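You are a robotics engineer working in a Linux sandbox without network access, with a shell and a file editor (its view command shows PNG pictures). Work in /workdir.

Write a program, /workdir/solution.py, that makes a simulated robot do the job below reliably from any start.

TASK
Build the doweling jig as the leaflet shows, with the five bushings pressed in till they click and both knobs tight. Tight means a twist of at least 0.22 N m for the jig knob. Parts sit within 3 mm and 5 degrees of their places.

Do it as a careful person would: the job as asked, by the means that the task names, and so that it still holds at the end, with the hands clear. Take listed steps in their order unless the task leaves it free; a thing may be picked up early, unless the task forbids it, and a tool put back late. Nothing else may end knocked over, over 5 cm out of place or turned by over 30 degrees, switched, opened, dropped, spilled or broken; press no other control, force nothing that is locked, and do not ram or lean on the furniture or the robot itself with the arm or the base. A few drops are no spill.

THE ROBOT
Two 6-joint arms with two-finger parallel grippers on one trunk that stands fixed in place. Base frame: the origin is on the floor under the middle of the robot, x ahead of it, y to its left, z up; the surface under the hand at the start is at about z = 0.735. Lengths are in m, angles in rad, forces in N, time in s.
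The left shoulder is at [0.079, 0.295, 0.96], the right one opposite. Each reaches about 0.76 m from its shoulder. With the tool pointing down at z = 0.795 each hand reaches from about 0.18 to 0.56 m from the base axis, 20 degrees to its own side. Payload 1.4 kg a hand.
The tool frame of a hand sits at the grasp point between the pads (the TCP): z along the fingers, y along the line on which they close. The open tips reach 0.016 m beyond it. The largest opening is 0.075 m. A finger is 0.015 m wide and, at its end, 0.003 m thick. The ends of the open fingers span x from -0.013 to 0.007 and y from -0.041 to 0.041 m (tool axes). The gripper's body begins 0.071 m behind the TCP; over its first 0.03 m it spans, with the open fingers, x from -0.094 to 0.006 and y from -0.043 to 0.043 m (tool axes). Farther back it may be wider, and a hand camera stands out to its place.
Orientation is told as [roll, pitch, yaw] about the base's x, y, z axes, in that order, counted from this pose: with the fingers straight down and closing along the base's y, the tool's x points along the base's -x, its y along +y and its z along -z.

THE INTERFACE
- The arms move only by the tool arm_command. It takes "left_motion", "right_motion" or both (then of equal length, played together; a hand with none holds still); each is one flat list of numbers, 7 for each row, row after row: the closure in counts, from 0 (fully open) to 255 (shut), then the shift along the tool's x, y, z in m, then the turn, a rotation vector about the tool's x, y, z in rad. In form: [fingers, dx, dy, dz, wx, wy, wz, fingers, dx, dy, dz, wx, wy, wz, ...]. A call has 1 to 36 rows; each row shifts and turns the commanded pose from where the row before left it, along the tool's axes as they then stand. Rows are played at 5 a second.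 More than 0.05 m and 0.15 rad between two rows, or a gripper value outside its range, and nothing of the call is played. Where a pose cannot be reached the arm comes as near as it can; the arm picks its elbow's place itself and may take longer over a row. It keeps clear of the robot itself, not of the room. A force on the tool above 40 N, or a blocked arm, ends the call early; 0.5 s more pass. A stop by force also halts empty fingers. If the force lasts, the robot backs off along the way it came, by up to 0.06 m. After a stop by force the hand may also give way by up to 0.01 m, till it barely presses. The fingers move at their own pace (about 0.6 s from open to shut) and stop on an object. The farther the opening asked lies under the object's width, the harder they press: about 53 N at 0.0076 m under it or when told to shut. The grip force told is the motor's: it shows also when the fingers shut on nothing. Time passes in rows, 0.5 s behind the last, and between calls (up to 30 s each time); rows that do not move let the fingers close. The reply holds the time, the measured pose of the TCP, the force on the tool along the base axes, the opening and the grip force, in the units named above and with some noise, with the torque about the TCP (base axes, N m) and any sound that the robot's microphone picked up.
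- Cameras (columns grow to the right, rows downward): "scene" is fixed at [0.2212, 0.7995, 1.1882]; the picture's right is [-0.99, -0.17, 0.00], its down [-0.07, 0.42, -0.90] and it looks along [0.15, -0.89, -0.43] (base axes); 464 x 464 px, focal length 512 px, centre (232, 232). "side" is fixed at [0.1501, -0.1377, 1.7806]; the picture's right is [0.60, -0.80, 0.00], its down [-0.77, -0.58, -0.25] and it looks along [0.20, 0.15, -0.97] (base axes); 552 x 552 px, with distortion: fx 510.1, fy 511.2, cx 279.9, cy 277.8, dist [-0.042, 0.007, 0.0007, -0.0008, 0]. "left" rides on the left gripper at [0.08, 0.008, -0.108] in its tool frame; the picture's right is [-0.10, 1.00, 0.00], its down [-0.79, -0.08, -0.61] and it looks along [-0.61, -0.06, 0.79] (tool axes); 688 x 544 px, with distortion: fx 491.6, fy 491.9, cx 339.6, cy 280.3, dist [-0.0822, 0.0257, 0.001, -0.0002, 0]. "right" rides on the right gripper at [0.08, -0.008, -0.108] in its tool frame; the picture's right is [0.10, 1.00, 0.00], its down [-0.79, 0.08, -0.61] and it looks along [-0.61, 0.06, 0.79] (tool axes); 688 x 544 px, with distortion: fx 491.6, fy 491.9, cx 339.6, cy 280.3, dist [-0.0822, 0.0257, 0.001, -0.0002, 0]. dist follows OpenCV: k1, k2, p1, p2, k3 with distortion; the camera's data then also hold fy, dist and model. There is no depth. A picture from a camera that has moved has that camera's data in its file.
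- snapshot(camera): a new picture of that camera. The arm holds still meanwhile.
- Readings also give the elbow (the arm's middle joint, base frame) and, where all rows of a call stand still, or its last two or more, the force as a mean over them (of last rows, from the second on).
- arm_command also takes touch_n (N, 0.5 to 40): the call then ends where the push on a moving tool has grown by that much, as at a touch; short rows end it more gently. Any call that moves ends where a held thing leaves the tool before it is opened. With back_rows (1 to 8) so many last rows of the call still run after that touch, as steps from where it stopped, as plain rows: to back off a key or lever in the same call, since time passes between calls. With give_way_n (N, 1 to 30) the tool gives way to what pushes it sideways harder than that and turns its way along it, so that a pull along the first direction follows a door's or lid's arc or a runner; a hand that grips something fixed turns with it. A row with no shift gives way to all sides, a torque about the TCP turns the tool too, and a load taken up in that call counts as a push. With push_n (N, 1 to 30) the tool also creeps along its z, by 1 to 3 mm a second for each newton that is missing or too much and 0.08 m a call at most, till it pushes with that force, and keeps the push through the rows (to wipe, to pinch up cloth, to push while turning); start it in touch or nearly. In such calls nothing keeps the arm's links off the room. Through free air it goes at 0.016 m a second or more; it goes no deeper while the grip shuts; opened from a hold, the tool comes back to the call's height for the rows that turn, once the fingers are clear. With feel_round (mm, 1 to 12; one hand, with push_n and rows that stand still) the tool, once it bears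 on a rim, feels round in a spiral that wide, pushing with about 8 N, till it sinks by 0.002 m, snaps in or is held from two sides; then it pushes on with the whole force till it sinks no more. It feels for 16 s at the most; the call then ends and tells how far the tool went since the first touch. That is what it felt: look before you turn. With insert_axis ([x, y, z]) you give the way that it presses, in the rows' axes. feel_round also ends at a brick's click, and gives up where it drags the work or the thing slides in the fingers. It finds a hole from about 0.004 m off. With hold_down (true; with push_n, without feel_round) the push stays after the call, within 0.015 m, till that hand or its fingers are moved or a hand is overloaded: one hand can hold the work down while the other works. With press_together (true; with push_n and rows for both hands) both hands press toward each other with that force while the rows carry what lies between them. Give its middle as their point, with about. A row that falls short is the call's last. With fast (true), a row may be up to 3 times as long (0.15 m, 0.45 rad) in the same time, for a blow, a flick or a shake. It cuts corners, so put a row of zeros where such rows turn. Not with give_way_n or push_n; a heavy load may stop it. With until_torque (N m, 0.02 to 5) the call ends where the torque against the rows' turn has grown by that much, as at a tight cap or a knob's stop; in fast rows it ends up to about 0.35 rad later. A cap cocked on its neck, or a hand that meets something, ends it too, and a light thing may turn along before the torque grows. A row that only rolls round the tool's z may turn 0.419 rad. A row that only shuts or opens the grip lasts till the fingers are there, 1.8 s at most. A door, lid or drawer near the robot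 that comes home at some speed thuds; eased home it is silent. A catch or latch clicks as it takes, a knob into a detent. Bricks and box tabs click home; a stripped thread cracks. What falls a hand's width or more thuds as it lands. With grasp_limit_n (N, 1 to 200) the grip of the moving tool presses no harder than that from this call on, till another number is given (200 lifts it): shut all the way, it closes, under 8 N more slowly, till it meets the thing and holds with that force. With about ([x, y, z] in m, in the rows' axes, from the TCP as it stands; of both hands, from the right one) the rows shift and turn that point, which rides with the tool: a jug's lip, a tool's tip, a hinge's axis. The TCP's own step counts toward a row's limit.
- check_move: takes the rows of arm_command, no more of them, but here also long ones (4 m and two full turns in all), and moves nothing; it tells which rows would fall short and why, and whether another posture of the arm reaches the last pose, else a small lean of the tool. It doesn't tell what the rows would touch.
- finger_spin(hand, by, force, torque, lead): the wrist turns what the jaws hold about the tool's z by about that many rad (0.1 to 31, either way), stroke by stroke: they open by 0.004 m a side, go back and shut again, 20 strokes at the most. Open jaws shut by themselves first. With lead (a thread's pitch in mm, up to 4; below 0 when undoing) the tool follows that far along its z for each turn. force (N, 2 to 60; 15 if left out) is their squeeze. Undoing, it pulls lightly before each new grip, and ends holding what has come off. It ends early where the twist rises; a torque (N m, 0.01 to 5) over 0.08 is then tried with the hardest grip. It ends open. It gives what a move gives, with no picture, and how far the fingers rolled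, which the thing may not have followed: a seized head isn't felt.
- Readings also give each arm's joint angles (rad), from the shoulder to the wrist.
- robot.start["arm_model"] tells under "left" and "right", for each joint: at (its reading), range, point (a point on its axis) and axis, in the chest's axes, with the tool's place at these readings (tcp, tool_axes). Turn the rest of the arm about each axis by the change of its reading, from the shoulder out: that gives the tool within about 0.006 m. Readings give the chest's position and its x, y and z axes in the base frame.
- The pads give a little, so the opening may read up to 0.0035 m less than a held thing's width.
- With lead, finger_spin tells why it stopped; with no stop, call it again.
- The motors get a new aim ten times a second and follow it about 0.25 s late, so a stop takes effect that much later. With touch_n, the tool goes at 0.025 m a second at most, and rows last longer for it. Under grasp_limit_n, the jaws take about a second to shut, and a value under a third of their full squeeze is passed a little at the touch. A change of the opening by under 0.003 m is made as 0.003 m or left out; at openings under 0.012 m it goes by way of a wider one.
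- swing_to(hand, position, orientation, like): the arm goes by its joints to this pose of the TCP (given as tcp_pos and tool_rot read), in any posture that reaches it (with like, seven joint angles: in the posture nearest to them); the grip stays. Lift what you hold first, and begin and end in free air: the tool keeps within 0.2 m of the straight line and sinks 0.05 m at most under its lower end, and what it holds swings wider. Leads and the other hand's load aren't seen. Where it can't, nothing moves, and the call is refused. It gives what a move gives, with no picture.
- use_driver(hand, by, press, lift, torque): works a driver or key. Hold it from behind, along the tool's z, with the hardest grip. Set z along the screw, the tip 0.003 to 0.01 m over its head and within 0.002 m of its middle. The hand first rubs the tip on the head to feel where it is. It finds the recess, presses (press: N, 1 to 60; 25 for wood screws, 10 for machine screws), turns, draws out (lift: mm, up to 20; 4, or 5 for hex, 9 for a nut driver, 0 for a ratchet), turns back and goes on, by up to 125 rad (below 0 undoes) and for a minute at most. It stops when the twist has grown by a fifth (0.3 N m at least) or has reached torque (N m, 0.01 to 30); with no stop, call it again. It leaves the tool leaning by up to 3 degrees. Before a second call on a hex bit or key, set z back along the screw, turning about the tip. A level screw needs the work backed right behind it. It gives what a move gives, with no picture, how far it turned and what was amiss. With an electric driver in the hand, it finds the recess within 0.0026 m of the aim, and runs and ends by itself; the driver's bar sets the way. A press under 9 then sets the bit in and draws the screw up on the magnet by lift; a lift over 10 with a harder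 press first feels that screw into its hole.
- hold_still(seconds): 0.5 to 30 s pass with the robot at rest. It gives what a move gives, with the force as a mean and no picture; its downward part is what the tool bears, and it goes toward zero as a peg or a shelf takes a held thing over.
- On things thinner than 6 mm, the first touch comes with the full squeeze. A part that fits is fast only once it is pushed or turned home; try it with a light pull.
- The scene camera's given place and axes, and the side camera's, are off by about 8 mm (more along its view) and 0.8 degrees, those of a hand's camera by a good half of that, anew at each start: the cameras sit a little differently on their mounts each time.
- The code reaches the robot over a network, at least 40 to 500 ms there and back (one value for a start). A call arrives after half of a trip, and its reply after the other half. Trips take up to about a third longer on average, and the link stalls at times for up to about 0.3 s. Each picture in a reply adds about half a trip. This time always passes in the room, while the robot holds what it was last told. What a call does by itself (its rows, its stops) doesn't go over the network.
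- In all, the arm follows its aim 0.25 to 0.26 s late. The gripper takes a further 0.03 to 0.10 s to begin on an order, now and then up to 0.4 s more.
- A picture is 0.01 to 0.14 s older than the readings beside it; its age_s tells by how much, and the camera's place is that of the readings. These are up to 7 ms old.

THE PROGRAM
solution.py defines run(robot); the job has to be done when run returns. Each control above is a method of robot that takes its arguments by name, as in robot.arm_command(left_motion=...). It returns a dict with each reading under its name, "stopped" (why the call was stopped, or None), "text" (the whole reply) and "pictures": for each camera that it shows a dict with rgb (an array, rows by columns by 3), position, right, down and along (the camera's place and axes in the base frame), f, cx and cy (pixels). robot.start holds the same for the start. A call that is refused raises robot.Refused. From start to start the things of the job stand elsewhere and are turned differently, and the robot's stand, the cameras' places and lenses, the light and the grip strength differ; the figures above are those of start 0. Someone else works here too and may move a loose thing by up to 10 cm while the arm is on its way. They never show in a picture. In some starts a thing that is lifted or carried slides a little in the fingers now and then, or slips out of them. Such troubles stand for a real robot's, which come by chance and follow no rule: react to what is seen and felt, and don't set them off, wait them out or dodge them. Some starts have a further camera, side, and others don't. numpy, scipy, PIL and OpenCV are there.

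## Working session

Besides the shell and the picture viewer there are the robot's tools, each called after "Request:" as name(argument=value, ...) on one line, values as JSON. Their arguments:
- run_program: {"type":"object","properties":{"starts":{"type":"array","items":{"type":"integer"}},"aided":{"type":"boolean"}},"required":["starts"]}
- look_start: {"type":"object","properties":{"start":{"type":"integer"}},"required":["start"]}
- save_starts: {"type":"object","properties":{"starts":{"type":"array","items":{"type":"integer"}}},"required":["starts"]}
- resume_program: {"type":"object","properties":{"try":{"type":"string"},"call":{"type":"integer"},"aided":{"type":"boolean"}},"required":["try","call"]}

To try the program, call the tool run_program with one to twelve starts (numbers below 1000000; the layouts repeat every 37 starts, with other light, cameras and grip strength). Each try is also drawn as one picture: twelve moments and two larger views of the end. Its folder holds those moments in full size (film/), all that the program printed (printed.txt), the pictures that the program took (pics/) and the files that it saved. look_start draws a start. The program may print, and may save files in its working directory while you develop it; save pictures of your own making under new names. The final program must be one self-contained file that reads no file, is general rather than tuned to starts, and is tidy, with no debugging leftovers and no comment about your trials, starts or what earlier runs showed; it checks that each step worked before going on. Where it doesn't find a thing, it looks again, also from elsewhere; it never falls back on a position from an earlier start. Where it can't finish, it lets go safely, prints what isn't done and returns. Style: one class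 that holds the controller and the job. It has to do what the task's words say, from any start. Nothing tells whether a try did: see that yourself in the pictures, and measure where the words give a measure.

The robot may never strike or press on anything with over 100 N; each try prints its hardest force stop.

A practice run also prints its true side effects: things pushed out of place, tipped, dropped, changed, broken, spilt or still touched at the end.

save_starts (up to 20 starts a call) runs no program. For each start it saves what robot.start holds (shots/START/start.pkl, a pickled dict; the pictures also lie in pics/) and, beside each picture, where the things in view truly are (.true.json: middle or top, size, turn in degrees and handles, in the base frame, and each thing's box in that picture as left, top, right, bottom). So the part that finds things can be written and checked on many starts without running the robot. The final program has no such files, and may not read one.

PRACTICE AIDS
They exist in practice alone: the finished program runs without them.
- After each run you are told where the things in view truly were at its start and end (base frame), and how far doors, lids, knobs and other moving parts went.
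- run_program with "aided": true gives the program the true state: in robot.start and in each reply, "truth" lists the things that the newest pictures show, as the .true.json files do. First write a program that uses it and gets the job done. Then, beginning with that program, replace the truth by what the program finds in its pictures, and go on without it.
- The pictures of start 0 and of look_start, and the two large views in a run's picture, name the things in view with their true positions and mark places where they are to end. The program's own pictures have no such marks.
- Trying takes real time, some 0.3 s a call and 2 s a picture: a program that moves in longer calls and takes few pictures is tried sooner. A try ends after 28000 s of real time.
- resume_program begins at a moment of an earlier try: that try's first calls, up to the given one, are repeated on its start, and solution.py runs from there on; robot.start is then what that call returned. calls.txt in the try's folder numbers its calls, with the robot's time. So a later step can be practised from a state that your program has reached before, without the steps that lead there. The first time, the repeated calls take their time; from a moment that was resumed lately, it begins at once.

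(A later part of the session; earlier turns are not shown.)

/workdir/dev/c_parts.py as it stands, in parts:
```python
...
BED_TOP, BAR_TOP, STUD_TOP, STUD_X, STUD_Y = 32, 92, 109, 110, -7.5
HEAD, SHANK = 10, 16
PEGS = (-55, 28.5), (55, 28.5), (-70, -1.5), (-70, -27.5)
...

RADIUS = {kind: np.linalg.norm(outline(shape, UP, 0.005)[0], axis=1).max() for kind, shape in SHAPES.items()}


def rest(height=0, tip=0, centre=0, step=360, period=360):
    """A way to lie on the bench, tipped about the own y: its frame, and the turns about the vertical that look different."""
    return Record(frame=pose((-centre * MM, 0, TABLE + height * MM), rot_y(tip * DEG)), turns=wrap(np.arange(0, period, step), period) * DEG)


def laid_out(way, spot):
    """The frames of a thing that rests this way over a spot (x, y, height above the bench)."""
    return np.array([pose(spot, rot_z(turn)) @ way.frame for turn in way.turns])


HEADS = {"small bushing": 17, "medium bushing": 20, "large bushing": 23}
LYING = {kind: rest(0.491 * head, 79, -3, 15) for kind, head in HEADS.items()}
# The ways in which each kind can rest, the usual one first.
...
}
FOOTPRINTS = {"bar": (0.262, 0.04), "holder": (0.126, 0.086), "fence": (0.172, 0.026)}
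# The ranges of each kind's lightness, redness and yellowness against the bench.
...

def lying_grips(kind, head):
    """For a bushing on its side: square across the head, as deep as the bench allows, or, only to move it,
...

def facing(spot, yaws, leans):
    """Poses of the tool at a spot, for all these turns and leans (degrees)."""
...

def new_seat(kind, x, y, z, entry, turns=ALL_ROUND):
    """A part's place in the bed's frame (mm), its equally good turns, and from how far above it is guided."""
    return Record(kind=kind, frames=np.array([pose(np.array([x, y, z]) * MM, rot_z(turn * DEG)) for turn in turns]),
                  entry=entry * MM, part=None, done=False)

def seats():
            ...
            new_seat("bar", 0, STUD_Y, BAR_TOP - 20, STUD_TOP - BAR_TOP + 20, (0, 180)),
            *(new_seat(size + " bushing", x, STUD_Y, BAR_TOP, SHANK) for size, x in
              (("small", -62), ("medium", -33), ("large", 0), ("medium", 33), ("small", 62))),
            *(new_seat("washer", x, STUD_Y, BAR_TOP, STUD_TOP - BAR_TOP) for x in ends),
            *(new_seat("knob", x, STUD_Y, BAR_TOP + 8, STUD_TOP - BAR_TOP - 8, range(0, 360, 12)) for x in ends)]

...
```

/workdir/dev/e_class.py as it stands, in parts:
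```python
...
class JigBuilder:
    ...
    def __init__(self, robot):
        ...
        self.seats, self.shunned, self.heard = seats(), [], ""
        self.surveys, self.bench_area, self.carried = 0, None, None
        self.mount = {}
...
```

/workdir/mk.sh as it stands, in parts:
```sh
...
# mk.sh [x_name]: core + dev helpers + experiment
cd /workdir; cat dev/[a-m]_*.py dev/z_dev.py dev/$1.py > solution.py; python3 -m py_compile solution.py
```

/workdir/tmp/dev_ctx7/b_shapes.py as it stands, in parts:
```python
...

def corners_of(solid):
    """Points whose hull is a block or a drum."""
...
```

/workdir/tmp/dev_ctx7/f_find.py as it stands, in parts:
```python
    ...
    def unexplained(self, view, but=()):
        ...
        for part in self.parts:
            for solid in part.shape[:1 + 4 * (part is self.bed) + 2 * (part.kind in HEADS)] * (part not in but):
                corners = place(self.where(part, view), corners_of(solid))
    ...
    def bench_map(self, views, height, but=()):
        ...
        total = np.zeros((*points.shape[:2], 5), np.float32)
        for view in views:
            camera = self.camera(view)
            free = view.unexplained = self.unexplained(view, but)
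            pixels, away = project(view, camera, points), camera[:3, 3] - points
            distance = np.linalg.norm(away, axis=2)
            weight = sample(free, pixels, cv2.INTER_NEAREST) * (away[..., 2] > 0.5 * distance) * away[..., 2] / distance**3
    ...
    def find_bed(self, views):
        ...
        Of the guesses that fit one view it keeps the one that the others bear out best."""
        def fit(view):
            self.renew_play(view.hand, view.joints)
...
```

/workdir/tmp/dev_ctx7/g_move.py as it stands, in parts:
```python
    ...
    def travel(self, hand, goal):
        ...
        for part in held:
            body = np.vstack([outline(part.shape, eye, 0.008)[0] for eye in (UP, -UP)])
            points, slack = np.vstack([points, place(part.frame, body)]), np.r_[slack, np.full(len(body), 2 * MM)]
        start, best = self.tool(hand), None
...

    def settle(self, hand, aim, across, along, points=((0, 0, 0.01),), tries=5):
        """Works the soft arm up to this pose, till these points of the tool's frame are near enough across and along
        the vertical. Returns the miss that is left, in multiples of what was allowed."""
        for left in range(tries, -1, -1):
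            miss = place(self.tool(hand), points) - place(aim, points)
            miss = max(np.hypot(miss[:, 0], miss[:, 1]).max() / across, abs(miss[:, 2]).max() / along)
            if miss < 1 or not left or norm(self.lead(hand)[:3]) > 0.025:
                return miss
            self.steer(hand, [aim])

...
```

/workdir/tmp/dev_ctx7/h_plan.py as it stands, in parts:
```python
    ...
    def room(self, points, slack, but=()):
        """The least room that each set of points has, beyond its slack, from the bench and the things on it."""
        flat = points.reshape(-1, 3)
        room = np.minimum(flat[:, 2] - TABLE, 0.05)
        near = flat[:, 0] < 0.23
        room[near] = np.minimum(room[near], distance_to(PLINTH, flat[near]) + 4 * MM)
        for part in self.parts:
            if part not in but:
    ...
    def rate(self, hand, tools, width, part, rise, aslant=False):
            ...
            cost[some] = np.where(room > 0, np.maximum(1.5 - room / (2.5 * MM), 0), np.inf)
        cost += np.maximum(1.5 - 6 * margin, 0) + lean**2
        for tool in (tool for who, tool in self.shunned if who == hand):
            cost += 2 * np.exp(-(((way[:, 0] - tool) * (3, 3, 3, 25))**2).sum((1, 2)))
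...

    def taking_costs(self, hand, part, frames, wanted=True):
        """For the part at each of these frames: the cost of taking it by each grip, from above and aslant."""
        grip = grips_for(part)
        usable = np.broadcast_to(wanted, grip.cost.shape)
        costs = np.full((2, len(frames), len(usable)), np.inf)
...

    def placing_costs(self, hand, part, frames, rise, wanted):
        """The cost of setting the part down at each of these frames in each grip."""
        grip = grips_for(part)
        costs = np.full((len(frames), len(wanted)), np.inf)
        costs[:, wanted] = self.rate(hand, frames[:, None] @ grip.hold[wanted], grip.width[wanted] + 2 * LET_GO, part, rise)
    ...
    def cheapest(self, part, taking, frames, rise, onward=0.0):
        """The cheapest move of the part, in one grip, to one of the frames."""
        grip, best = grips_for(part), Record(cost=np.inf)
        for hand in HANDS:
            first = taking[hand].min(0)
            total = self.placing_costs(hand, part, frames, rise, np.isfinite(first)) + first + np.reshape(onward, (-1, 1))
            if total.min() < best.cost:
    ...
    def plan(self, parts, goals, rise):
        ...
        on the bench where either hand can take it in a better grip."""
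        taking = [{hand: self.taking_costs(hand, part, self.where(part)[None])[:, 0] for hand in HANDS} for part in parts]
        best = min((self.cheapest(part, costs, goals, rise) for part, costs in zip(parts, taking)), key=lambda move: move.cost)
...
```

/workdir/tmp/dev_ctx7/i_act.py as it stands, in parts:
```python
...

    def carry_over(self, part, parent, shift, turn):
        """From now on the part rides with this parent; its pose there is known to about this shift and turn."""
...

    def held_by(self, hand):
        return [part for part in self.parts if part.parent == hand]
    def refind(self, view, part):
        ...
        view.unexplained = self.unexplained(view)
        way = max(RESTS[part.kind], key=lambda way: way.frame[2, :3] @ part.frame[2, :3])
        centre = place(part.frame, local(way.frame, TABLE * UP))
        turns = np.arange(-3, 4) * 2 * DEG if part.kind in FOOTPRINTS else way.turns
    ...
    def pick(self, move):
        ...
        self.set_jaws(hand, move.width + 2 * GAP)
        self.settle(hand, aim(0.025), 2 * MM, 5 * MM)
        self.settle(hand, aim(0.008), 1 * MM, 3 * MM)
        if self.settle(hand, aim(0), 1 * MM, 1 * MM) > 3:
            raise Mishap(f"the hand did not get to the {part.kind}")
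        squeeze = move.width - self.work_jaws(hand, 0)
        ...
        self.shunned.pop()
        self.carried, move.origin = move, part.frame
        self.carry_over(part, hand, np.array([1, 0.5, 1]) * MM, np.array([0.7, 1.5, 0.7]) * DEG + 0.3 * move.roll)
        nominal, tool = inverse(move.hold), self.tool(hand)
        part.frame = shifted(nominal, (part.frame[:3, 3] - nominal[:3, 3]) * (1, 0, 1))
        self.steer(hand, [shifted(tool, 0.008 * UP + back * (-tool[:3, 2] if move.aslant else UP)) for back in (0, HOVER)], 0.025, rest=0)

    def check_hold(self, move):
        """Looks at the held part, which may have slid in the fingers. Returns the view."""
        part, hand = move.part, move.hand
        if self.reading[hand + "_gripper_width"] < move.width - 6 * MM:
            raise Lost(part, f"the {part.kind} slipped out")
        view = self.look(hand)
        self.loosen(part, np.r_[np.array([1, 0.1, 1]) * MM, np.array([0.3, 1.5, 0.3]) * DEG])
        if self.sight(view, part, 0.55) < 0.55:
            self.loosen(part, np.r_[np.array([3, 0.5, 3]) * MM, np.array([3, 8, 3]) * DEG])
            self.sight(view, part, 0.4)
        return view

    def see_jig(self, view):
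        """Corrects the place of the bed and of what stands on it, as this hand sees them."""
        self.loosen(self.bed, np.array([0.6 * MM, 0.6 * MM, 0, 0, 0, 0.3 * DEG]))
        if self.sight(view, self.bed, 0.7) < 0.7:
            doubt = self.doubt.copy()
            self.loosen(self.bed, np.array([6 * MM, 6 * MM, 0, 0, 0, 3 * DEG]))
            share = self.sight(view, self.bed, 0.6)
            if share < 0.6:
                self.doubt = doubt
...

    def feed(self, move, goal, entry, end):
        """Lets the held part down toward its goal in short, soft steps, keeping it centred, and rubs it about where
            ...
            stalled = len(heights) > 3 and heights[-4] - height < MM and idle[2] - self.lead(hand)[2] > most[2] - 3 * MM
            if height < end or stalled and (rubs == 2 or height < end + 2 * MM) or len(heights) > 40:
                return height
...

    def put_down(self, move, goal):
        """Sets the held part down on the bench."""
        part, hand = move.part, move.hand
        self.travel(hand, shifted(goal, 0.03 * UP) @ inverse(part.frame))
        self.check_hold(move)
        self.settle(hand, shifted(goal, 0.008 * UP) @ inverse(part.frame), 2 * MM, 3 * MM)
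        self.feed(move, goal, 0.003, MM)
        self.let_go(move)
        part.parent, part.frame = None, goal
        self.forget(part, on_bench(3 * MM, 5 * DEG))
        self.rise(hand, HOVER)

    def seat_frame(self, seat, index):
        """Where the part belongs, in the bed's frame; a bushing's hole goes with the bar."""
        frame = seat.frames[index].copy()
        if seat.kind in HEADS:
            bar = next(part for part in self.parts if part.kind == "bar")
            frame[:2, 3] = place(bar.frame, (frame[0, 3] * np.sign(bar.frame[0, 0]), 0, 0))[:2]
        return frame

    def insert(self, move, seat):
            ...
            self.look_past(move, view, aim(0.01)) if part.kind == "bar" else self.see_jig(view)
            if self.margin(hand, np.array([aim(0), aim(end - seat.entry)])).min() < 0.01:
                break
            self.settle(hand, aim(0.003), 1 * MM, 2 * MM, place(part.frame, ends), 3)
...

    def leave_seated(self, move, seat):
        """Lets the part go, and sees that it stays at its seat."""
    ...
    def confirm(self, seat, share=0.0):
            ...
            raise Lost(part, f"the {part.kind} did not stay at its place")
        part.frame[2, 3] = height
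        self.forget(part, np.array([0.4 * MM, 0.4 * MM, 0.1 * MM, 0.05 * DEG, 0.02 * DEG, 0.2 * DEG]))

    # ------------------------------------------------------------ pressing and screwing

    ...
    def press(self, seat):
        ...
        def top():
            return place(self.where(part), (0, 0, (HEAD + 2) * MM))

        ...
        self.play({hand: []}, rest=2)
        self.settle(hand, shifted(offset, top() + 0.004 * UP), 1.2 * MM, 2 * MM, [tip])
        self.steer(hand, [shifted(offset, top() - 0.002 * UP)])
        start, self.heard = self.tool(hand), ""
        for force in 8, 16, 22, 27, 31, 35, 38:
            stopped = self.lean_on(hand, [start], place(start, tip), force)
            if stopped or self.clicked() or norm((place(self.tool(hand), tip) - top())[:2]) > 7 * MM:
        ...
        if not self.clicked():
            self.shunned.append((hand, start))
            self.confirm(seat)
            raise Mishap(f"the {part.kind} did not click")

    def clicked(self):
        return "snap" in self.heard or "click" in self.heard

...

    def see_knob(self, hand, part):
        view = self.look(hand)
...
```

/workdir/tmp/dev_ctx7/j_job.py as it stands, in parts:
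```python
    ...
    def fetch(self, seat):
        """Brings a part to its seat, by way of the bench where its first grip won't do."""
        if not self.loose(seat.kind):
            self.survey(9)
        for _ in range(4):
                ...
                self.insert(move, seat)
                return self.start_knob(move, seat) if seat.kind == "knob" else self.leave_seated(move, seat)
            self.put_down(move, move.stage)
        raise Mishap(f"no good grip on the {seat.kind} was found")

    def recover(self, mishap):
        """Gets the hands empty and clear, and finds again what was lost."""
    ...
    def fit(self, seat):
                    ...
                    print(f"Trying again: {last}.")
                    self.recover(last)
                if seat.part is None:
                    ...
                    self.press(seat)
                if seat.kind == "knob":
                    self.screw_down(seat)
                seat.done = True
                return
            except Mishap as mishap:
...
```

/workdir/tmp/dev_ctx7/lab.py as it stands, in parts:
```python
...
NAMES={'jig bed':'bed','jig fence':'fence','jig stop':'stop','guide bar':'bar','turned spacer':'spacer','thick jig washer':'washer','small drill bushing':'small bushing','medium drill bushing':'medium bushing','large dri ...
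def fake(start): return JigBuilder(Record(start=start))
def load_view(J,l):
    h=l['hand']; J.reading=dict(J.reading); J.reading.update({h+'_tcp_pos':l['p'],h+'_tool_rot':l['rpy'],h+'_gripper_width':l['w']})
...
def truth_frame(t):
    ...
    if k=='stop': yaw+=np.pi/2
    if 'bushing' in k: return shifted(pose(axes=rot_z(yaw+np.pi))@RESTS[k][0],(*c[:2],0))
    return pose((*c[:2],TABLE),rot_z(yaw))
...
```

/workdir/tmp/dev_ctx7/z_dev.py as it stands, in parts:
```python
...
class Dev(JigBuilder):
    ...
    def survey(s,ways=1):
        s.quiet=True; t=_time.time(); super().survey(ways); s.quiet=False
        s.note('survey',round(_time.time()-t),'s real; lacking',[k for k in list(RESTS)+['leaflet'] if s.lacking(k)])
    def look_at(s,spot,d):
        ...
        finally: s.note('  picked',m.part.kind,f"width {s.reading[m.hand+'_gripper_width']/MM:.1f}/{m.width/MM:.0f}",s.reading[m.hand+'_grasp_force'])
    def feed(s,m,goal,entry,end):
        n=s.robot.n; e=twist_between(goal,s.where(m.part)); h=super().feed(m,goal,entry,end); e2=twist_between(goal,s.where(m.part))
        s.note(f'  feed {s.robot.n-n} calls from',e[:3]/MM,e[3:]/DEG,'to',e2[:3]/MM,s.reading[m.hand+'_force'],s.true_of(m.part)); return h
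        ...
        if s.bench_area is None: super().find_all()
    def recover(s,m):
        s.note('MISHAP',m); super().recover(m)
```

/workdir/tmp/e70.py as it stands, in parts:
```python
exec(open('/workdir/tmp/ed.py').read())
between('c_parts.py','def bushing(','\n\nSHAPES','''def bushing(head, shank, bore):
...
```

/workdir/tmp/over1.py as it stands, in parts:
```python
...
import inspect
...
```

```bash
cd /workdir; cat > tmp/e72.py <<'E'
exec(open('/workdir/tmp/ed.py').read())
sub('c_parts.py','HEAD, SHANK = 10, 16','HEAD, SHANK = 10, 17')
between('c_parts.py','\n\ndef rest(','FOOTPRINTS = ','HEADS = {"small bushing": 17, "medium bushing": 20, "large bushing": 23}\n')
between('c_parts.py','def lying_grips(','def facing(','''def rest(grip=None, height=0, tip=0, centre=0, step=360, period=360):
    """A way to lie on the bench, tipped about the own y: its frame, the turns about the vertical that look different,
    and its grips. A tipped part keeps the grips that come from above, drawn back as far as the bench demands."""
    frame = pose((-centre * MM, 0, TABLE + height * MM), rot_y(tip * DEG))
    if tip:
        tools = frame @ grip.hold
        tips = np.array([(x * MM, side * (grip.width[0] / 2 + GAP + MM), FINGER_TIP * MM)
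                         for x in (FINGER_FRONT, FINGER_HEEL[-1]) for side in (-1, 1)])
        back = np.maximum(TABLE + MM - tools[:, 2, 3] - (tools[:, 2, :3] @ tips.T).min(1), 0) / np.maximum(-tools[:, 2, 2], 0.01)
        grip.hold[:, :3, 3] -= back[:, None] * grip.hold[:, :3, 2]
        grip.take, grip.cost = grip.hold, 3 * abs(tools[:, 2, 1]) + back / (2 * MM)
        kept = (back < 2.3 * MM) & (tools[:, 2, 2] < -0.35) & (abs(tools[:, 2, 1]) < 0.55)
        grip = Record(**{name: values[kept] for name, values in vars(grip).items()})
    return Record(frame=frame, turns=wrap(np.arange(0, period, step), period) * DEG, grip=grip)


def bushing_rests(head):
    """On its side, on its shank and on its head. On its side it is taken square across the head or, only to move it,
    askew or from end to end."""
    side = rest(grips(head, 5, (0.5, 11.5), -9, ACROSS, ANY_LEAN, least=0.5), 0.491 * head, 79, -3.5, 15)
    for width, x, turns in (head + 3, 8.5, (15, 30, 150, 165)), (29, 0, (60, 75, 90, 105, 120)):
        loose = grips(width, 5, (0.5, 12), 1.5, np.r_[turns, np.add(turns, 180)])
        loose.hold = loose.take = inverse(side.frame) @ pose((x * MM, 0, TABLE)) @ loose.hold
        loose.cost += 1
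        side.grip = Record(**{name: np.concatenate([values, getattr(loose, name)]) for name, values in vars(side.grip).items()})
    return [side, rest(grips(head, 5, (0.5, 10), -9, ALL_ROUND), SHANK),
            rest(grips(head - 6, -8, (0.5, 12), -99, ALL_ROUND, ANY_LEAN), HEAD, 180)]


GAP, LET_GO, HOVER = 4 * MM, 3 * MM, 45 * MM
DEAR, DETOUR = 4.0, 1.5
ALL_ROUND, ACROSS, LOBES = range(0, 360, 15), np.add.outer((0, 180), range(-30, 31, 10)).ravel(), range(18, 360, 36)
ANY_LEAN, ROLLS = range(-180, 180, 5), (0, -6, 6, -12, 12, -18, 18, -25, 25)
# The ways in which each kind can rest, the usual one first.
RESTS = {
    "bar": [rest(grips(38, 11, (-2, 8), 2.5, offsets=(0, -16, 16, -47, 47)), step=15, period=180)],
    "fence": [rest(grips(20, 22, (-2, 6), 9, offsets=(0, -20, 20, -40, 40), rolls=ROLLS), step=15, period=180)],
    "stop": [rest(grips(22, 19, (-2, 7), 8, rolls=ROLLS), step=12, period=180)],
    "spacer": [rest(grips(30, 27, (-2, 6), 12, ALL_ROUND)), rest(grips(30, 24, (-1, 9), -99, ACROSS, ANY_LEAN), 15, 90, 20, 15, 180)],
    "washer": [rest(grips(26, 4, (0.5, 12), 1.5, ALL_ROUND))],
    "knob": [rest(grips(38, 20, (-1, 8), 8, LOBES), step=12, period=72),
             rest(grips(38, 20, (-1, 8), -99, LOBES, ANY_LEAN), 16.8, -90, -15, 15),
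             rest(grips(21.5, 5, (0.5, 12), -99, LOBES, ANY_LEAN), 25.6, 180, 0, 12, 72)],
    **{kind: bushing_rests(head) for kind, head in HEADS.items()},
}
RESTS["large bushing"].insert(0, RESTS["large bushing"].pop(1))
KNOB_HOLDS = grips(38, 20, (-1, 8), 8, (0,), range(-40, 31, 10)).hold
PITCH, TIGHT, ARC_STEP = 1.25 * MM, 0.45, 6 * DEG
# The spread of a held part's pose in the tool's frame: as it was taken, after a slide, and after a long one.
HOLD_SPREADS = np.array([[0.8, 0.4, 0.8, 0.4, 0.5, 0.4], [3, 0.5, 3, 1, 8, 1], [6, 1, 6, 4, 20, 4]]) * np.repeat([MM, DEG], 3)


def rest_of(part):
    return max(RESTS[part.kind], key=lambda way: way.frame[2, :3] @ part.frame[2, :3])


''')
sub('f_find.py','part.shape[:1 + 4 * (part is self.bed) + 2 * (part.kind in HEADS)]','part.shape[:1 + 4 * (part is self.bed) + 3 * (part.kind in HEADS)]')
sub('f_find.py','''        for view in views:
            view.unexplained = self.unexplained(view)

    def find_large''','''        for view in views:
            view.unexplained = self.unexplained(view)
        self.span = min(self.span[0], part.frame[1, 3]), max(self.span[1], part.frame[1, 3])

    def find_large''')
sub('e_class.py','self.surveys, self.bench_area, self.carried = 0, None, None','self.surveys, self.span, self.bench_area, self.carried = 0, (-0.3, 0.1), None, None')
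# planner
sub('h_plan.py','''beyond its slack, from the bench and the things on it."""
        flat = points.reshape(-1, 3)
        room = np.minimum(flat[:, 2] - TABLE, 0.05)
''','''beyond its slack, from the bench and the things on it.
        To the left and right of all that is known lie the low things of other benches."""
        flat = points.reshape(-1, 3)
        inside = np.minimum(flat[:, 1] - self.span[0], self.span[1] - flat[:, 1]) + 0.06
        room = np.minimum(flat[:, 2] - TABLE, 0.05).clip(None, np.maximum(flat[:, 2] - TABLE - 0.045, inside))
''')
sub('h_plan.py','''        cost += np.maximum(1.5 - 6 * margin, 0) + lean**2
''','''        steep = way[:, 0, 2, :3] @ self.mount[hand][:3, 3] / norm(self.mount[hand][:3, 3])
        cost += np.maximum(1.5 - 6 * margin, 0) + lean**2 + 5 * np.maximum(0.45 - steep, 0)
''')
sub('h_plan.py','''    def taking_costs(self, hand, part, frames, wanted=True):
        """For the part at each of these frames: the cost of taking it by each grip, from above and aslant."""
        grip = grips_for(part)
''','''    def allows(self, move, tools):
        """Whether the hand can bring the held part to these poses."""
        points, slack = gripper_points(move.width + 2 * LET_GO)
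        room = self.room(np.array([place(tool, points) for tool in tools]), slack, [move.part])
        return self.margin(move.hand, np.array(tools)).min() > 0.01 and room.min() > -7 * MM

    def taking_costs(self, hand, part, grip, frames, wanted=True):
        """For the part at each of these frames: the cost of taking it by each grip, from above and aslant."""
''')
sub('h_plan.py','''    def placing_costs(self, hand, part, frames, rise, wanted):
        """The cost of setting the part down at each of these frames in each grip."""
        grip = grips_for(part)
''','''    def placing_costs(self, hand, part, grip, frames, rise, wanted):
        """The cost of setting the part down at each of these frames in each grip."""
''')
sub('h_plan.py','grip, best = grips_for(part), Record','grip, best = rest_of(part).grip, Record')
sub('h_plan.py','self.placing_costs(hand, part, frames, rise, np.isfinite(first))','self.placing_costs(hand, part, grip, frames, rise, np.isfinite(first))')
between('h_plan.py','        taking = [{hand: self.taking_costs',None,'''        taking = [{hand: self.taking_costs(hand, part, rest_of(part).grip, part.frame[None])[:, 0] for hand in HANDS} for part in parts]
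        best = min((self.cheapest(part, costs, goals, rise) for part, costs in zip(parts, taking)), key=lambda move: move.cost)
        ways = RESTS[parts[0].kind][:2] * int(best.cost >= DEAR)
        for way, (part, costs) in product(ways, zip(parts, taking)):
            if not np.isfinite(list(costs.values())).any() or way is not ways[0] and best.cost < 2 * DEAR:
                continue
            last = {hand: self.placing_costs(hand, part, way.grip, goals, rise, np.isfinite(way.grip.cost)).min(0) for hand in HANDS}
            for tried, spot in enumerate(self.free_spots(part)):
                if best.cost < DEAR - 1.5 + 0.25 * tried:
                    break
                frames, body = laid_out(way, spot), outline(part.shape[:1], UP, 0.01)[0]
                frames = frames[self.room(np.array([place(frame, body) + 0.012 * UP for frame in frames]), 8 * MM, [part]) > 0]
                if len(frames):
                    onward = np.min([(self.taking_costs(hand, part, way.grip, frames, np.isfinite(last[hand]))[0] + last[hand]).min(1)
                                     for hand in HANDS], 0)
                    good = np.argsort(onward)[:8]
                    move = self.cheapest(part, costs, frames[good], HOVER, onward[good] + DETOUR)
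                    if move.cost < best.cost:
                        best, move.stage = move, frames[good[move.goal]]
        return best
''')
# moving
sub('g_move.py','''    def settle(self, hand, aim, across, along, points=((0, 0, 0.01),), tries=5):
        """Works the soft arm up to this pose, till these points of the tool's frame are near enough across and along
        the vertical. Returns the miss that is left, in multiples of what was allowed."""
''','''    def settle(self, hand, aim, across, along, points=((0, 0, 0.01),), tries=5, step=0.015):
        """Works the soft arm up to this pose, till these points of the tool's frame are near enough across and along
        the vertical, or it is held up. Returns the miss that is left, in multiples of what was allowed."""
        idle = self.lead(hand)
''')
sub('g_move.py','''            if miss < 1 or not left or norm(self.lead(hand)[:3]) > 0.025:
                return miss
            self.steer(hand, [aim])''','''            if miss < 1 or not left or min(norm((self.lead(hand) - idle)[:3]), norm(self.lead(hand)[:3])) > 0.011:
                return miss
            self.steer(hand, [aim], step)''')
# acting
sub('i_act.py','''        way = max(RESTS[part.kind], key=lambda way: way.frame[2, :3] @ part.frame[2, :3])
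''','''        way = rest_of(part)
''')
sub('i_act.py','''        self.settle(hand, aim(0.025), 2 * MM, 5 * MM)
        self.settle(hand, aim(0.008), 1 * MM, 3 * MM)
        if self.settle(hand, aim(0), 1 * MM, 1 * MM) > 3:
''','''        if (self.settle(hand, aim(0.025), 2 * MM, 5 * MM) > 3 or self.settle(hand, aim(0.008), 1 * MM, 3 * MM) > 4
                or self.settle(hand, aim(0), 1 * MM, 1 * MM, tries=3, step=3 * MM) > 3.5):
''')
between('i_act.py','        self.carried, move.origin = move, part.frame','        self.steer(hand, [shifted(tool, 0.008','''        self.carried, move.origin = move, part.frame
        nominal, tool = inverse(move.hold), self.tool(hand)
        move.grasp = shifted(nominal, (local(tool, part.frame[:3, 3]) - nominal[:3, 3]) * (1, 0, 1))
        part.parent, part.frame = hand, move.grasp
        self.forget(part, HOLD_SPREADS[0])
''')
between('i_act.py','    def check_hold(','    def see_jig(','''    def check_hold(self, move):
        """Looks at the held part; it counts as slid in the fingers if that explains the picture clearly better.
        Returns the view."""
        part, hand = move.part, move.hand
        if self.reading[hand + "_gripper_width"] < move.width - 6 * MM:
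            raise Lost(part, f"the {part.kind} slipped out")
        view = self.look(hand)
        before, best = self.memory(), (-1,)
        for slid, spread in enumerate(HOLD_SPREADS):
            if best[0] < 0.8 - 0.06 * slid:
                self.recall(before)
                part.frame = move.grasp
                self.forget(part, spread + np.repeat([0, 0.2 * move.roll], 3))
                best = max(best, (max(self.sight(view, part, 0.4), 0.35) - 0.08 * slid, slid, self.memory()), key=lambda fit: fit[0])
        self.recall(best[2])
        if best[1]:
            move.grasp = part.frame
        return view

''')
between('i_act.py','    def carry_over(','    def held_by(','')
sub('i_act.py','''    def feed(self, move, goal, entry, end):''','''    def feed(self, move, goal, entry, end, most_rubs=2):''')
sub('i_act.py','rubs == 2 or','rubs == most_rubs or')
between('i_act.py','    def put_down(','    def seat_frame(','''    def put_down(self, move, goal):
        """Sets the held part down on the bench; one that has slid too far to be set straight is left to tip over."""
        part, hand = move.part, move.hand

        def aim(above):
            if not self.allows(move, [goal @ inverse(part.frame)]):
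                part.frame = inverse(move.hold)
            return shifted(goal, above * UP) @ inverse(part.frame)

        self.travel(hand, aim(0.03))
        self.check_hold(move)
        self.settle(hand, aim(0.008), 2 * MM, 3 * MM)
        self.feed(move, goal, 0.003, MM, 0)
        self.let_go(move)
        part.parent, part.frame = None, goal
        self.forget(part, on_bench(3 * MM, 5 * DEG))
        self.rise(hand, HOVER)

''')
sub('i_act.py','''            if self.margin(hand, np.array([aim(0), aim(end - seat.entry)])).min() < 0.01:
''','''            if not self.allows(move, [aim(0), aim(end - seat.entry)]):
''')
between('i_act.py','    def leave_seated(','    # ------------------------------------------------------------ pressing','''    def suppose_seated(self, seat, part, frame):
        """From now on the part counts as standing at this frame of the bed, or as much higher as it rests unfastened."""
        part.parent, part.frame, seat.part = self.bed, shifted(frame, seat.proud * UP), part
        self.forget(part, np.r_[np.array([0.4, 0.4, 2]) * MM, np.array([0.05, 0.05, 20 if seat.kind == "knob" else 0.2]) * DEG])

    def leave_seated(self, move, seat):
        """Lets the part go, and sees that it stays at its seat."""
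        part, hand = move.part, move.hand
        self.let_go(move)
        self.suppose_seated(seat, part, self.seat_frame(seat, move.goal))
        if seat.kind == "knob":
            self.work_jaws(hand, 0.05)
        share = self.sight(self.look(hand), part, 0.4)
        self.rise(hand, max(seat.entry + 0.012, 0.035))
        self.confirm(seat, share)

    def confirm(self, seat, share=0.0):
        """Makes sure, by more looks if need be, that the seat's part is there and is down."""
        part, height = seat.part, seat.frames[0, 2, 3] + seat.proud
        for _ in range(2):
            if share < 0.55 or part.frame[2, 3] > height + 3 * MM:
                for view in self.look_at(place(self.where(part), (0, 0, 0.01)), 0.08):
                    self.see_jig(view)
                    share = self.sight(view, part, 0.4)
                    self.shunned.append((view.hand, self.tool(view.hand)))
        if share < 0.45 or part.frame[2, 3] > height + 4.5 * MM:
            seat.part = None
            raise Lost(part, f"the {part.kind} did not stay at its place")
        if seat.kind != "knob":
            part.frame[2, 3] = seat.frames[0, 2, 3]
            self.forget(part, np.array([0.4 * MM, 0.4 * MM, 0.1 * MM, 0.05 * DEG, 0.02 * DEG, 0.2 * DEG]))

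''')
sub('i_act.py','''        self.settle(hand, shifted(offset, top() + 0.004 * UP), 1.2 * MM, 2 * MM, [tip])
        self.steer(hand, [shifted(offset, top() - 0.002 * UP)])
        start, self.heard = self.tool(hand), ""
        for force in 8, 16, 22, 27, 31, 35, 38:
''','''        self.settle(hand, shifted(offset, top() + 0.005 * UP), 1.2 * MM, 2 * MM, [tip], step=0.008)
        self.steer(hand, [shifted(offset, top() - 0.002 * UP)], 3 * MM)
        start, self.heard = self.tool(hand), ""
        for force in (8, 16, 22, 27, 31, 35, 38) * int(place(start, tip)[2] < top()[2] + 6 * MM):
''')
between('i_act.py','''        self.let_go(move)
        self.carry_over(part, self.bed, (0.3''','    def see_knob(','''        move.goal = np.argmax(seat.frames[:, :3, 0] @ self.bed.frame[:3, :3].T @ self.where(part)[:3, 0])

''')
sub('c_parts.py','''def new_seat(kind, x, y, z, entry, turns=ALL_ROUND):
    """A part's place in the bed's frame (mm), its equally good turns, and from how far above it is guided."""''','''def new_seat(kind, x, y, z, entry, turns=ALL_ROUND, proud=0):
    """A part's place in the bed's frame (mm), from how far above it is guided, its equally good turns, and how much
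    higher it rests till it is pressed or screwed home."""''')
sub('c_parts.py','entry=entry * MM, part=None','entry=entry * MM, proud=proud * MM, part=None')
sub('c_parts.py','BAR_TOP, SHANK) for size','BAR_TOP, SHANK, proud=2) for size')
sub('c_parts.py','range(0, 360, 12)) for x in ends)]','range(0, 360, 12), 7) for x in ends)]')
# job
sub('j_job.py','''                return self.start_knob(move, seat) if seat.kind == "knob" else self.leave_seated(move, seat)
''','''                if seat.kind == "knob":
                    self.start_knob(move, seat)
                return self.leave_seated(move, seat)
''')
sub('j_job.py','''        if not self.loose(seat.kind):
            self.survey(9)''','''        if not self.loose(seat.kind) and self.surveys < 7:
            self.survey(9)''')
between('j_job.py','    def recover(','    def fit(','''    def recover(self, mishap, seat):
        """Gets the hands empty and clear, and finds again what was lost; it may have dropped into the seat."""
        lost = getattr(mishap, "part", None)
        if lost and lost is not self.bed:
            last, dropped = inverse(self.bed.frame) @ self.where(lost), lost.parent in HANDS
            self.parts = [part for part in self.parts if part is not lost]
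            self.carried = None
        for hand in HANDS:
            if self.tool(hand)[2, 3] < TABLE + 0.15:
                self.relax(hand)
                self.rise(hand)
        if self.carried:
            self.put_down(self.carried, self.carried.origin)
        if lost is self.bed:
            self.loosen(self.bed, on_bench(0.06, 0.3))
            self.survey()
        elif lost and dropped and norm((last - seat.frames[0])[:2, 3]) < 0.012:
            self.parts.append(lost)
            self.suppose_seated(seat, lost, self.seat_frame(seat, np.argmax(seat.frames[:, :3, 0] @ last[:3, 0])))
            self.confirm(seat)
        elif lost:
            self.search(lost.kind, place(self.bed.frame, last[:3, 3]))

''')
sub('j_job.py','self.recover(last)','self.recover(last, seat)')
sub('z_dev.py','''    def recover(s,m):
        s.note('MISHAP',m); super().recover(m)''','''    def recover(s,m,seat):
        s.note('MISHAP',m); super().recover(m,seat)
    def check_hold(s,m):
        g=m.grasp; q=s.quiet; v=super().check_hold(m)
        if m.grasp is not g: t=twist_between(g,m.grasp); s.note('  SLID',t[:3]/MM,t[3:]/DEG,s.true_of(m.part))
        return v''')
sub('z_dev.py','def feed(s,m,goal,entry,end):','def feed(s,m,goal,entry,end,*a):')
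sub('z_dev.py','super().feed(m,goal,entry,end)','super().feed(m,goal,entry,end,*a)')
sub('z_dev.py',"for k in list(RESTS)+['leaflet']","for k in list(SHAPES)")
sub('lab.py',"@RESTS[k][0],(*c[:2],0))","@RESTS[k][0].frame,(*c[:2],0))")
sub('lab.py',"    return J\ndef load_state","    J.span=min(p.frame[1,3] for p in J.parts),max(p.frame[1,3] for p in J.parts)\n    return J\ndef load_state")
E
python3 tmp/e72.py; grep -n "grips_for\|LYING\|carry_over\|GRIPS" dev/[a-m]_*.py dev/z_dev.py dev/lab.py; cat tmp/t13.py
```

```text
exec(open('/workdir/dev/lab.py').read())
for s in map(int,sys.argv[1:]):
    J=truth_scene(s); out=[]; t0=time.time()
    for S in seats():
        goals=J.bed.frame@S.frames; lift=0.006*('bushing' in S.kind)+0.008*(S.kind=='knob'); goals[:,2,3]+=lift
        c=[p for p in J.parts if p.kind==S.kind and p.parent is None]
        if not c: out.append(S.kind[:3]+':none'); continue
        for k in range(3):
            m=J.plan(c,goals,S.entry+0.012-lift)
            if np.isfinite(m.cost) and m.stage is not None: m.part.frame=m.stage; out.append(f'[{m.hand[0]}{m.cost:.1f}>')
            else: break
        p=m.part if np.isfinite(m.cost) else c[0]
        if not np.isfinite(m.cost): out.append(f'**{S.kind}{p.frame[:2,3]} take:'+''.join(h[0] for h in HANDS if np.isfinite(J.taking_costs(h,p,p.frame[None])).any()))
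        else: out.append(f'{m.hand[0]}{m.cost:.1f}')
        p.parent=J.bed; p.frame=S.frames[0]
    print(s,' '.join(out),f'{time.time()-t0:.0f}s',flush=True)
```

```bash
cd /workdir; cat > tmp/e73.py <<'E'
exec(open('/workdir/tmp/ed.py').read())
sub('i_act.py','            part.frame[2, 3] = seat.frames[0, 2, 3]\n','            part.frame[2, 3] = height\n')
sub('i_act.py','(0, 0, (HEAD + 2) * MM))','(0, 0, HEAD * MM))')
sub('i_act.py','''            self.shunned.append((hand, start))
            self.confirm(seat)
            raise Mishap(f"the {part.kind} did not click")
''','''            self.shunned.append((hand, start))
            self.suppose_seated(seat, part, self.seat_frame(seat, 0))
            self.confirm(seat)
            raise Mishap(f"the {part.kind} did not click")
        part.frame = shifted(part.frame, -seat.proud * UP)
''')
E
python3 tmp/e73.py; sed -i 's/J.taking_costs(h,p,p.frame\[None\])/J.taking_costs(h,p,rest_of(p).grip,p.frame[None])/; s/else: out.append(f.{m.hand\[0\]}{m.cost:.1f}.)/else: out.append(f"{m.hand[0]}{m.cost:.1f}"+f"({np.arccos(-m.hold[2,2])\/DEG*np.sign(-m.hold[2,0]):.0f})"*(S.kind in HEADS))/' tmp/t13.py; export OMP_NUM_THREADS=1; (python3 tmp/t13.py $(seq 0 2 36) > tmp/a.txt 2>&1 & python3 tmp/t13.py $(seq 1 2 36) > tmp/b.txt 2>&1; wait); sort -n tmp/a.txt tmp/b.txt
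```

```text
    m=J.plan(c,goals,S.entry+0.012-lift)
    m=J.plan(c,goals,S.entry+0.012-lift)
  File "/workdir/tmp/t13.py", line 9, in <module>
  File "/workdir/tmp/t13.py", line 9, in <module>
  File "sol", line 1373, in plan
  File "sol", line 1373, in plan
NameError: name 'laid_out' is not defined. Did you mean: 'paint_out'?
NameError: name 'laid_out' is not defined. Did you mean: 'paint_out'?
Traceback (most recent call last):
Traceback (most recent call last):
```

```bash
cd /workdir; cat > tmp/e74.py <<'E'
exec(open('/workdir/tmp/ed.py').read())
sub('c_parts.py','def rest_of(part):','''def laid_out(way, spot):
    """The frames of a thing that rests this way over a spot (x, y, height above the bench)."""
    return np.array([pose(spot, rot_z(turn)) @ way.frame for turn in way.turns])


def rest_of(part):''')
E
python3 tmp/e74.py; export OMP_NUM_THREADS=1; (python3 tmp/t13.py $(seq 0 2 36) > tmp/a.txt 2>&1 & python3 tmp/t13.py $(seq 1 2 36) > tmp/b.txt 2>&1; wait); sort -n tmp/a.txt tmp/b.txt
```

```text
    m=J.plan(c,goals,S.entry+0.012-lift)
    m=J.plan(c,goals,S.entry+0.012-lift)
    return umr_minimum(a, axis, None, out, keepdims, initial, where)
    return umr_minimum(a, axis, None, out, keepdims, initial, where)
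  File "/workdir/tmp/t13.py", line 9, in <module>
  File "/workdir/tmp/t13.py", line 9, in <module>
  File "sol", line 1290, in room
  File "sol", line 1290, in room
  File "sol", line 1379, in plan
  File "sol", line 1379, in plan
Traceback (most recent call last):
Traceback (most recent call last):
ValueError: zero-size array to reduction operation minimum which has no identity
ValueError: zero-size array to reduction operation minimum which has no identity
```

```bash
cd /workdir; cat > tmp/e75.py <<'E'
exec(open('/workdir/tmp/ed.py').read())
sub('b_shapes.py','def corners_of(solid):','''def points_on(shape):
    return np.vstack([outline(shape, eye, 0.008)[0] for eye in (UP, -UP)])


def corners_of(solid):''')
sub('g_move.py','''            body = np.vstack([outline(part.shape, eye, 0.008)[0] for eye in (UP, -UP)])
''','''            body = points_on(part.shape)
''')
sub('h_plan.py','outline(part.shape[:1], UP, 0.01)[0]','points_on(part.shape)')
sub('c_parts.py','np.linalg.norm(outline(shape, UP, 0.005)[0], axis=1).max()','np.linalg.norm(points_on(shape), axis=1).max()')
E
python3 tmp/e75.py; export OMP_NUM_THREADS=1; (python3 tmp/t13.py $(seq 0 2 36) > tmp/a.txt 2>&1 & python3 tmp/t13.py $(seq 1 2 36) > tmp/b.txt 2>&1; wait); sort -n tmp/a.txt tmp/b.txt
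```

```text
0 r0.2 r0.0 l0.0 l2.9 r0.1 [l3.7> l1.2(-50) l1.2(-50) l0.4(25) [l2.9> l1.2(-50) [r5.8> r1.6(-45) r0.1 r0.0 l0.0 r0.4 32s
1 r0.2 r1.9 r0.4 r3.6 r0.0 l2.0(40) r3.0(50) r0.0(0) l6.3(-39) [r3.1> r1.6(-45) r0.0 r0.1 r0.0 r0.2 18s
2 r0.4 r1.9 l0.1 r1.2 r0.2 [l2.7> l1.2(-50) l1.4(-50) l0.4(25) l1.2(-50) [l5.1> l2.0(40) r1.2 l4.6 l0.2 r0.0 19s
3 r6.1 r11.2 l2.6 [l1.9> r0.4 r2.0 [l3.6> r2.1(40) l2.5(45) **large bushing[0.72 0.1 ] take: **medium bushing[ 0.71 -0.22] take: [l3.7> r1.6(-45) r3.5 r0.2 r4.1 r0.2 18s
4 r0.2 r1.5 r0.1 r0.4 r0.0 l3.9(-50) r2.0(-40) r0.0(-5) r1.7(-45) r4.9(-32) r0.0 r2.7 r0.0 r0.1 10s
5 r0.2 r3.1 l0.2 [l4.0> r0.0 r0.1 l3.2(-50) l1.3(-50) r0.4(25) l5.1(-40) [l5.5> r1.6(-45) r0.4 r0.0 r0.4 r0.0 20s
6 r0.2 r0.0 l0.0 r0.2 r0.0 l1.2(-50) r1.7(-45) r0.0(0) [l3.1> l1.6(-50) [l4.1> r1.6(-45) r0.4 r0.4 r0.0 r0.0 15s
7 r2.8 r0.8 r0.0 r1.4 r0.0 r1.2(-50) r3.0(50) r3.0(35) [l3.1> r1.6(-45) [l3.1> r1.6(-45) r0.0 r0.0 r0.1 r0.4 10s
8 r3.4 r2.1 r0.3 [l1.7> r0.1 r0.0 [l2.7> r1.2(-50) l2.2(-50) r0.0(-5) [l3.1> r1.6(-45) [l3.1> r1.6(-45) r0.1 r0.0 r0.2 r0.0 20s
9 r0.2 r0.4 l0.0 r0.0 r0.0 l3.8(-50) [l2.7> l1.2(-50) l0.0(0) [l2.7> l1.2(-50) [l2.7> l1.2(-50) r0.1 r0.1 r0.2 r0.4 13s
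10 r0.2 r0.0 l0.4 r0.9 r0.0 l2.4(-50) r3.7(-60) r0.0(0) [r3.1> r1.6(-45) r3.2(50) r0.0 r0.0 r0.0 r0.0 15s
11 r0.2 r0.4 r0.0 r0.2 r0.0 r3.5(-55) l2.1(-50) l2.8(35) l2.9(45) r3.9(-50) r0.0 r0.0 r0.0 r0.0 5s
12 r0.2 r0.7 l0.0 r0.1 r0.0 l1.8(-55) l1.4(-50) r0.4(25) [l4.1> l1.2(-50) l3.8(-50) r0.4 r0.0 r0.4 r0.0 12s
13 r0.2 r2.2 r0.2 r1.6 r0.0 r2.1(-50) l2.2(-50) r0.1(-15) [l3.1> r1.6(-45) l4.0(-50) r0.1 r0.2 r0.2 r0.0 13s
14 r0.2 r0.1 r0.0 r0.0 r0.0 [l2.7> l1.2(-50) r1.7(-45) r0.0(0) l3.6(-41) [l3.3> r1.6(-45) r0.0 r0.0 r0.0 r0.0 13s
15 r0.2 r0.8 r0.0 r0.4 r0.0 r1.2(-50) [l3.3> r1.8(-45) r0.0(0) [r7.8> r2.0(-45) [r3.7> r1.6(-45) r0.0 r0.0 r0.0 r0.0 36s
16 r0.2 r0.0 r0.0 r1.6 r0.0 [r2.8> r1.2(-50) l1.3(-50) r0.0(0) [r3.7> r1.6(-45) [l3.2> r1.6(-45) r0.0 r0.0 r0.0 kno:none 22s
17 [r2.0> r0.5 r2.3 r0.0 r3.2 r0.0 [l3.1> r1.6(-45) r3.1(-46) [l2.0> r0.1(-10) l3.0(45) [r2.8> r1.2(-50) r0.0 r0.0 r0.0 r0.4 16s
18 r0.2 r3.0 r0.4 r0.4 r0.0 [l2.7> r1.2(-50) [l3.5> r2.0(-40) r0.0(0) [l3.8> r1.6(-45) [l6.7> r1.6(-45) r0.4 r3.1 r0.4 r0.4 25s
19 r0.2 r1.3 r0.2 r4.0 r0.0 l1.9(-50) [r4.7> r2.0(-40) l3.1(40) [l6.3> r1.6(-45) [l3.2> r1.6(-45) r0.1 r0.0 r0.2 r0.0 35s
20 r1.6 r1.9 l1.1 l2.7 r0.2 l1.2(-50) l1.4(-50) l0.4(25) l4.1(-50) l2.8(-46) r1.2 r0.0 r1.8 r0.0 10s
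21 r0.4 r0.8 r1.2 [l3.0> r0.0 r0.0 r1.3(-50) r2.5(45) r1.3(30) [l3.1> r1.6(-45) [l5.1> r1.6(-45) r0.0 r0.0 r0.1 r0.0 15s
22 r0.2 r2.4 r0.0 r0.3 r0.0 r2.6(-60) l2.2(-50) r0.0(0) [l3.1> r1.6(-45) [l3.2> r1.6(-45) r0.0 r0.0 r0.0 r0.0 12s
23 r0.2 r2.0 l0.0 r2.3 r0.0 r3.9(-50) l1.2(-50) l0.4(25) [l3.1> r1.6(-45) [r3.2> r1.6(-45) r0.1 r0.0 r0.2 r0.0 14s
24 r0.5 r0.2 l0.0 l0.5 r0.0 l1.2(-50) l1.2(-50) l0.0(0) r1.4(-50) [l2.7> l1.2(-50) r0.1 r0.1 r0.2 r0.0 9s
25 r0.2 r0.4 l0.0 l1.3 r0.0 r3.3(-60) l1.2(-50) l0.4(25) r3.1(-46) [l4.0> l1.5(-50) r0.4 r0.0 r0.4 r0.0 12s
26 r0.4 r3.2 l0.1 l2.8 r0.2 l1.2(-50) l2.3(-50) l0.4(25) [l5.2> l1.3(-50) r1.9(-45) l1.0 r0.0 r1.7 r0.2 15s
27 r2.7 r2.8 r0.2 r6.6 r0.0 r2.5(-50) r2.2(-40) r0.0(0) [l6.9> r0.0(0) [l3.1> r1.6(-45) r0.2 r0.4 r0.2 r0.1 23s
28 r0.2 r1.6 r0.0 r0.2 r0.0 [r2.7> r1.2(-50) l5.7(-43) r0.0(0) **medium bushing[0.71 0.01] take: [r4.7> r1.6(-45) r0.0 r0.5 r0.0 r0.1 23s
29 r0.2 r0.0 l0.1 r1.0 r0.0 r1.2(-50) l2.7(-50) l0.4(25) [r4.1> l1.4(-50) r3.5(-50) r0.0 r0.4 r0.0 r0.0 17s
30 r0.2 r1.6 r0.0 r0.0 r0.0 r1.2(-50) r2.0(-40) r4.5(40) [l3.1> r1.6(-45) r2.8(-46) r0.0 r0.0 r0.0 r0.0 12s
31 r0.2 r0.0 r0.0 r0.2 r0.0 l2.2(-50) r1.9(-45) r0.0(0) [r4.9> r1.6(-45) [l3.1> r1.6(-45) r0.0 r0.0 r0.0 r0.0 20s
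32 r1.3 l0.4 l0.0 l0.5 r0.0 l1.2(-50) l2.0(40) l0.0(0) [l3.7> l1.2(-50) [l2.7> l1.2(-50) r0.1 r0.0 l1.2 r0.0 15s
33 r0.2 r0.6 r0.0 r0.2 r0.0 r2.6(-55) [l3.4> r1.8(-45) r0.0(0) [l4.6> r1.6(-45) [r3.8> r1.6(-45) r0.0 r0.0 r0.0 r0.0 33s
34 r0.2 r4.2 r0.8 r3.8 r0.3 r1.9(-45) [l7.5> r2.1(-40) r0.5(25) [l7.2> r1.6(-45) [l3.1> r1.6(-45) r0.6 r0.0 r1.1 r1.5 45s
35 r0.2 r0.9 r0.2 [l2.0> r0.0 r0.0 l3.4(-55) r1.7(-45) r0.0(0) [l4.5> r1.6(-45) [r3.4> r1.6(-45) r0.0 r0.0 r0.0 r0.0 23s
36 r0.6 r0.1 r0.0 r0.0 r0.0 [l2.7> r1.2(-50) r4.3(-50) r3.8(40) [l4.6> r1.2(-50) l3.2(-55) r0.0 r0.1 r0.0 r0.1 41s
```

```bash
cd /workdir; cat > tmp/t14.py <<'E'
exec(open('/workdir/dev/lab.py').read())
print({k:[len(w.grip.cost) for w in RESTS[k]] for k in RESTS})
for s in map(int,sys.argv[1:]):
  for kind,w in (('spacer',1),('knob',1),('knob',2),('small bushing',2),('medium bushing',2),('large bushing',1),('large bushing',2),('small bushing',1)):
    J=truth_scene(s); out=[]; t0=time.time()
    for S in seats():
        c=[p for p in J.parts if p.kind==S.kind and p.parent is None]
        if S.kind!=kind: c[0].parent=J.bed; c[0].frame=S.frames[0]; continue
        goals=J.bed.frame@S.frames; lift=0.006*('bushing' in S.kind)+0.008*(S.kind=='knob'); goals[:,2,3]+=lift
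        p=c[0]; F=laid_out(RESTS[kind][w],p.frame[:3,3]*(1,1,0)); p.frame=F[(s*7)%len(F)]
        for k in range(4):
            m=J.plan([p],goals,S.entry+0.012-lift)
            if np.isfinite(m.cost): out.append(f'{m.hand[0]}{m.cost:.1f} lean {np.arccos(-(p.frame@m.take)[2,2])/DEG:.0f}')
            else: out.append('**')
            if np.isfinite(m.cost) and m.stage is not None: m.part.frame=m.stage; out.append(f'> tilt {np.arccos(m.stage[2,2])/DEG:.0f}')
            else: break
        print(s,kind,w,' '.join(out),f'{time.time()-t0:.0f}s',flush=True); break
E
export OMP_NUM_THREADS=1; (python3 tmp/t14.py 0 14 > tmp/a.txt 2>&1 & python3 tmp/t14.py 9 21 > tmp/b.txt 2>&1; wait); cat tmp/a.txt; tail -n +2 tmp/b.txt; cat tmp/evr.sh
```

```text
{'bar': [180], 'fence': [1620], 'stop': [324], 'spacer': [432, 234], 'washer': [432], 'knob': [180, 76, 270], 'small bushing': [492, 432, 648], 'medium bushing': [550, 432, 648], 'large bushing': [432, 594, 648]}
0 spacer 1 l5.1 lean 25 5s
0 knob 1 l7.5 lean 21 > tilt 90 l4.8 lean 39 16s
0 knob 2 ** 9s
0 small bushing 2 ** 30s
0 medium bushing 2 ** 29s
0 large bushing 1 l4.3 lean 25 > tilt 79 l1.2 lean 29 18s
0 large bushing 2 ** 34s
0 small bushing 1 l0.0 lean 0 0s
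14 spacer 1 l3.2 lean 40 0s
14 knob 1 l7.5 lean 21 > tilt 90 l4.8 lean 39 15s
14 knob 2 ** 13s
14 small bushing 2 ** 41s
14 medium bushing 2 ** 34s
14 large bushing 1 l3.4 lean 29 1s
14 large bushing 2 ** 31s
14 small bushing 1 r0.0 lean 0 0s
9 spacer 1 l4.2 lean 0 > tilt 90 l2.7 lean 45 9s
9 knob 1 r4.9 lean 39 2s
9 knob 2 l10.0 lean 55 > tilt 90 l4.8 lean 39 14s
9 small bushing 2 ** 25s
9 medium bushing 2 ** 33s
9 large bushing 1 l1.2 lean 29 1s
9 large bushing 2 ** 40s
9 small bushing 1 l0.2 lean 20 0s
21 spacer 1 r5.4 lean 27 > tilt 90 r2.4 lean 40 7s
21 knob 1 r5.0 lean 30 3s
21 knob 2 r11.3 lean 55 > tilt 90 r4.9 lean 39 13s
21 small bushing 2 ** 22s
21 medium bushing 2 ** 25s
21 large bushing 1 r4.8 lean 28 > tilt 79 r2.1 lean 39 17s
21 large bushing 2 ** 16s
21 small bushing 1 r0.9 lean 25 0s
export OMP_NUM_THREADS=1 OPENCV_FOR_THREADS_NUM=1; cd /workdir; python3 tmp/ev.py $1 0 $2 & python3 tmp/ev.py $1 1 $2; wait; python3 tmp/evs.py $1
```

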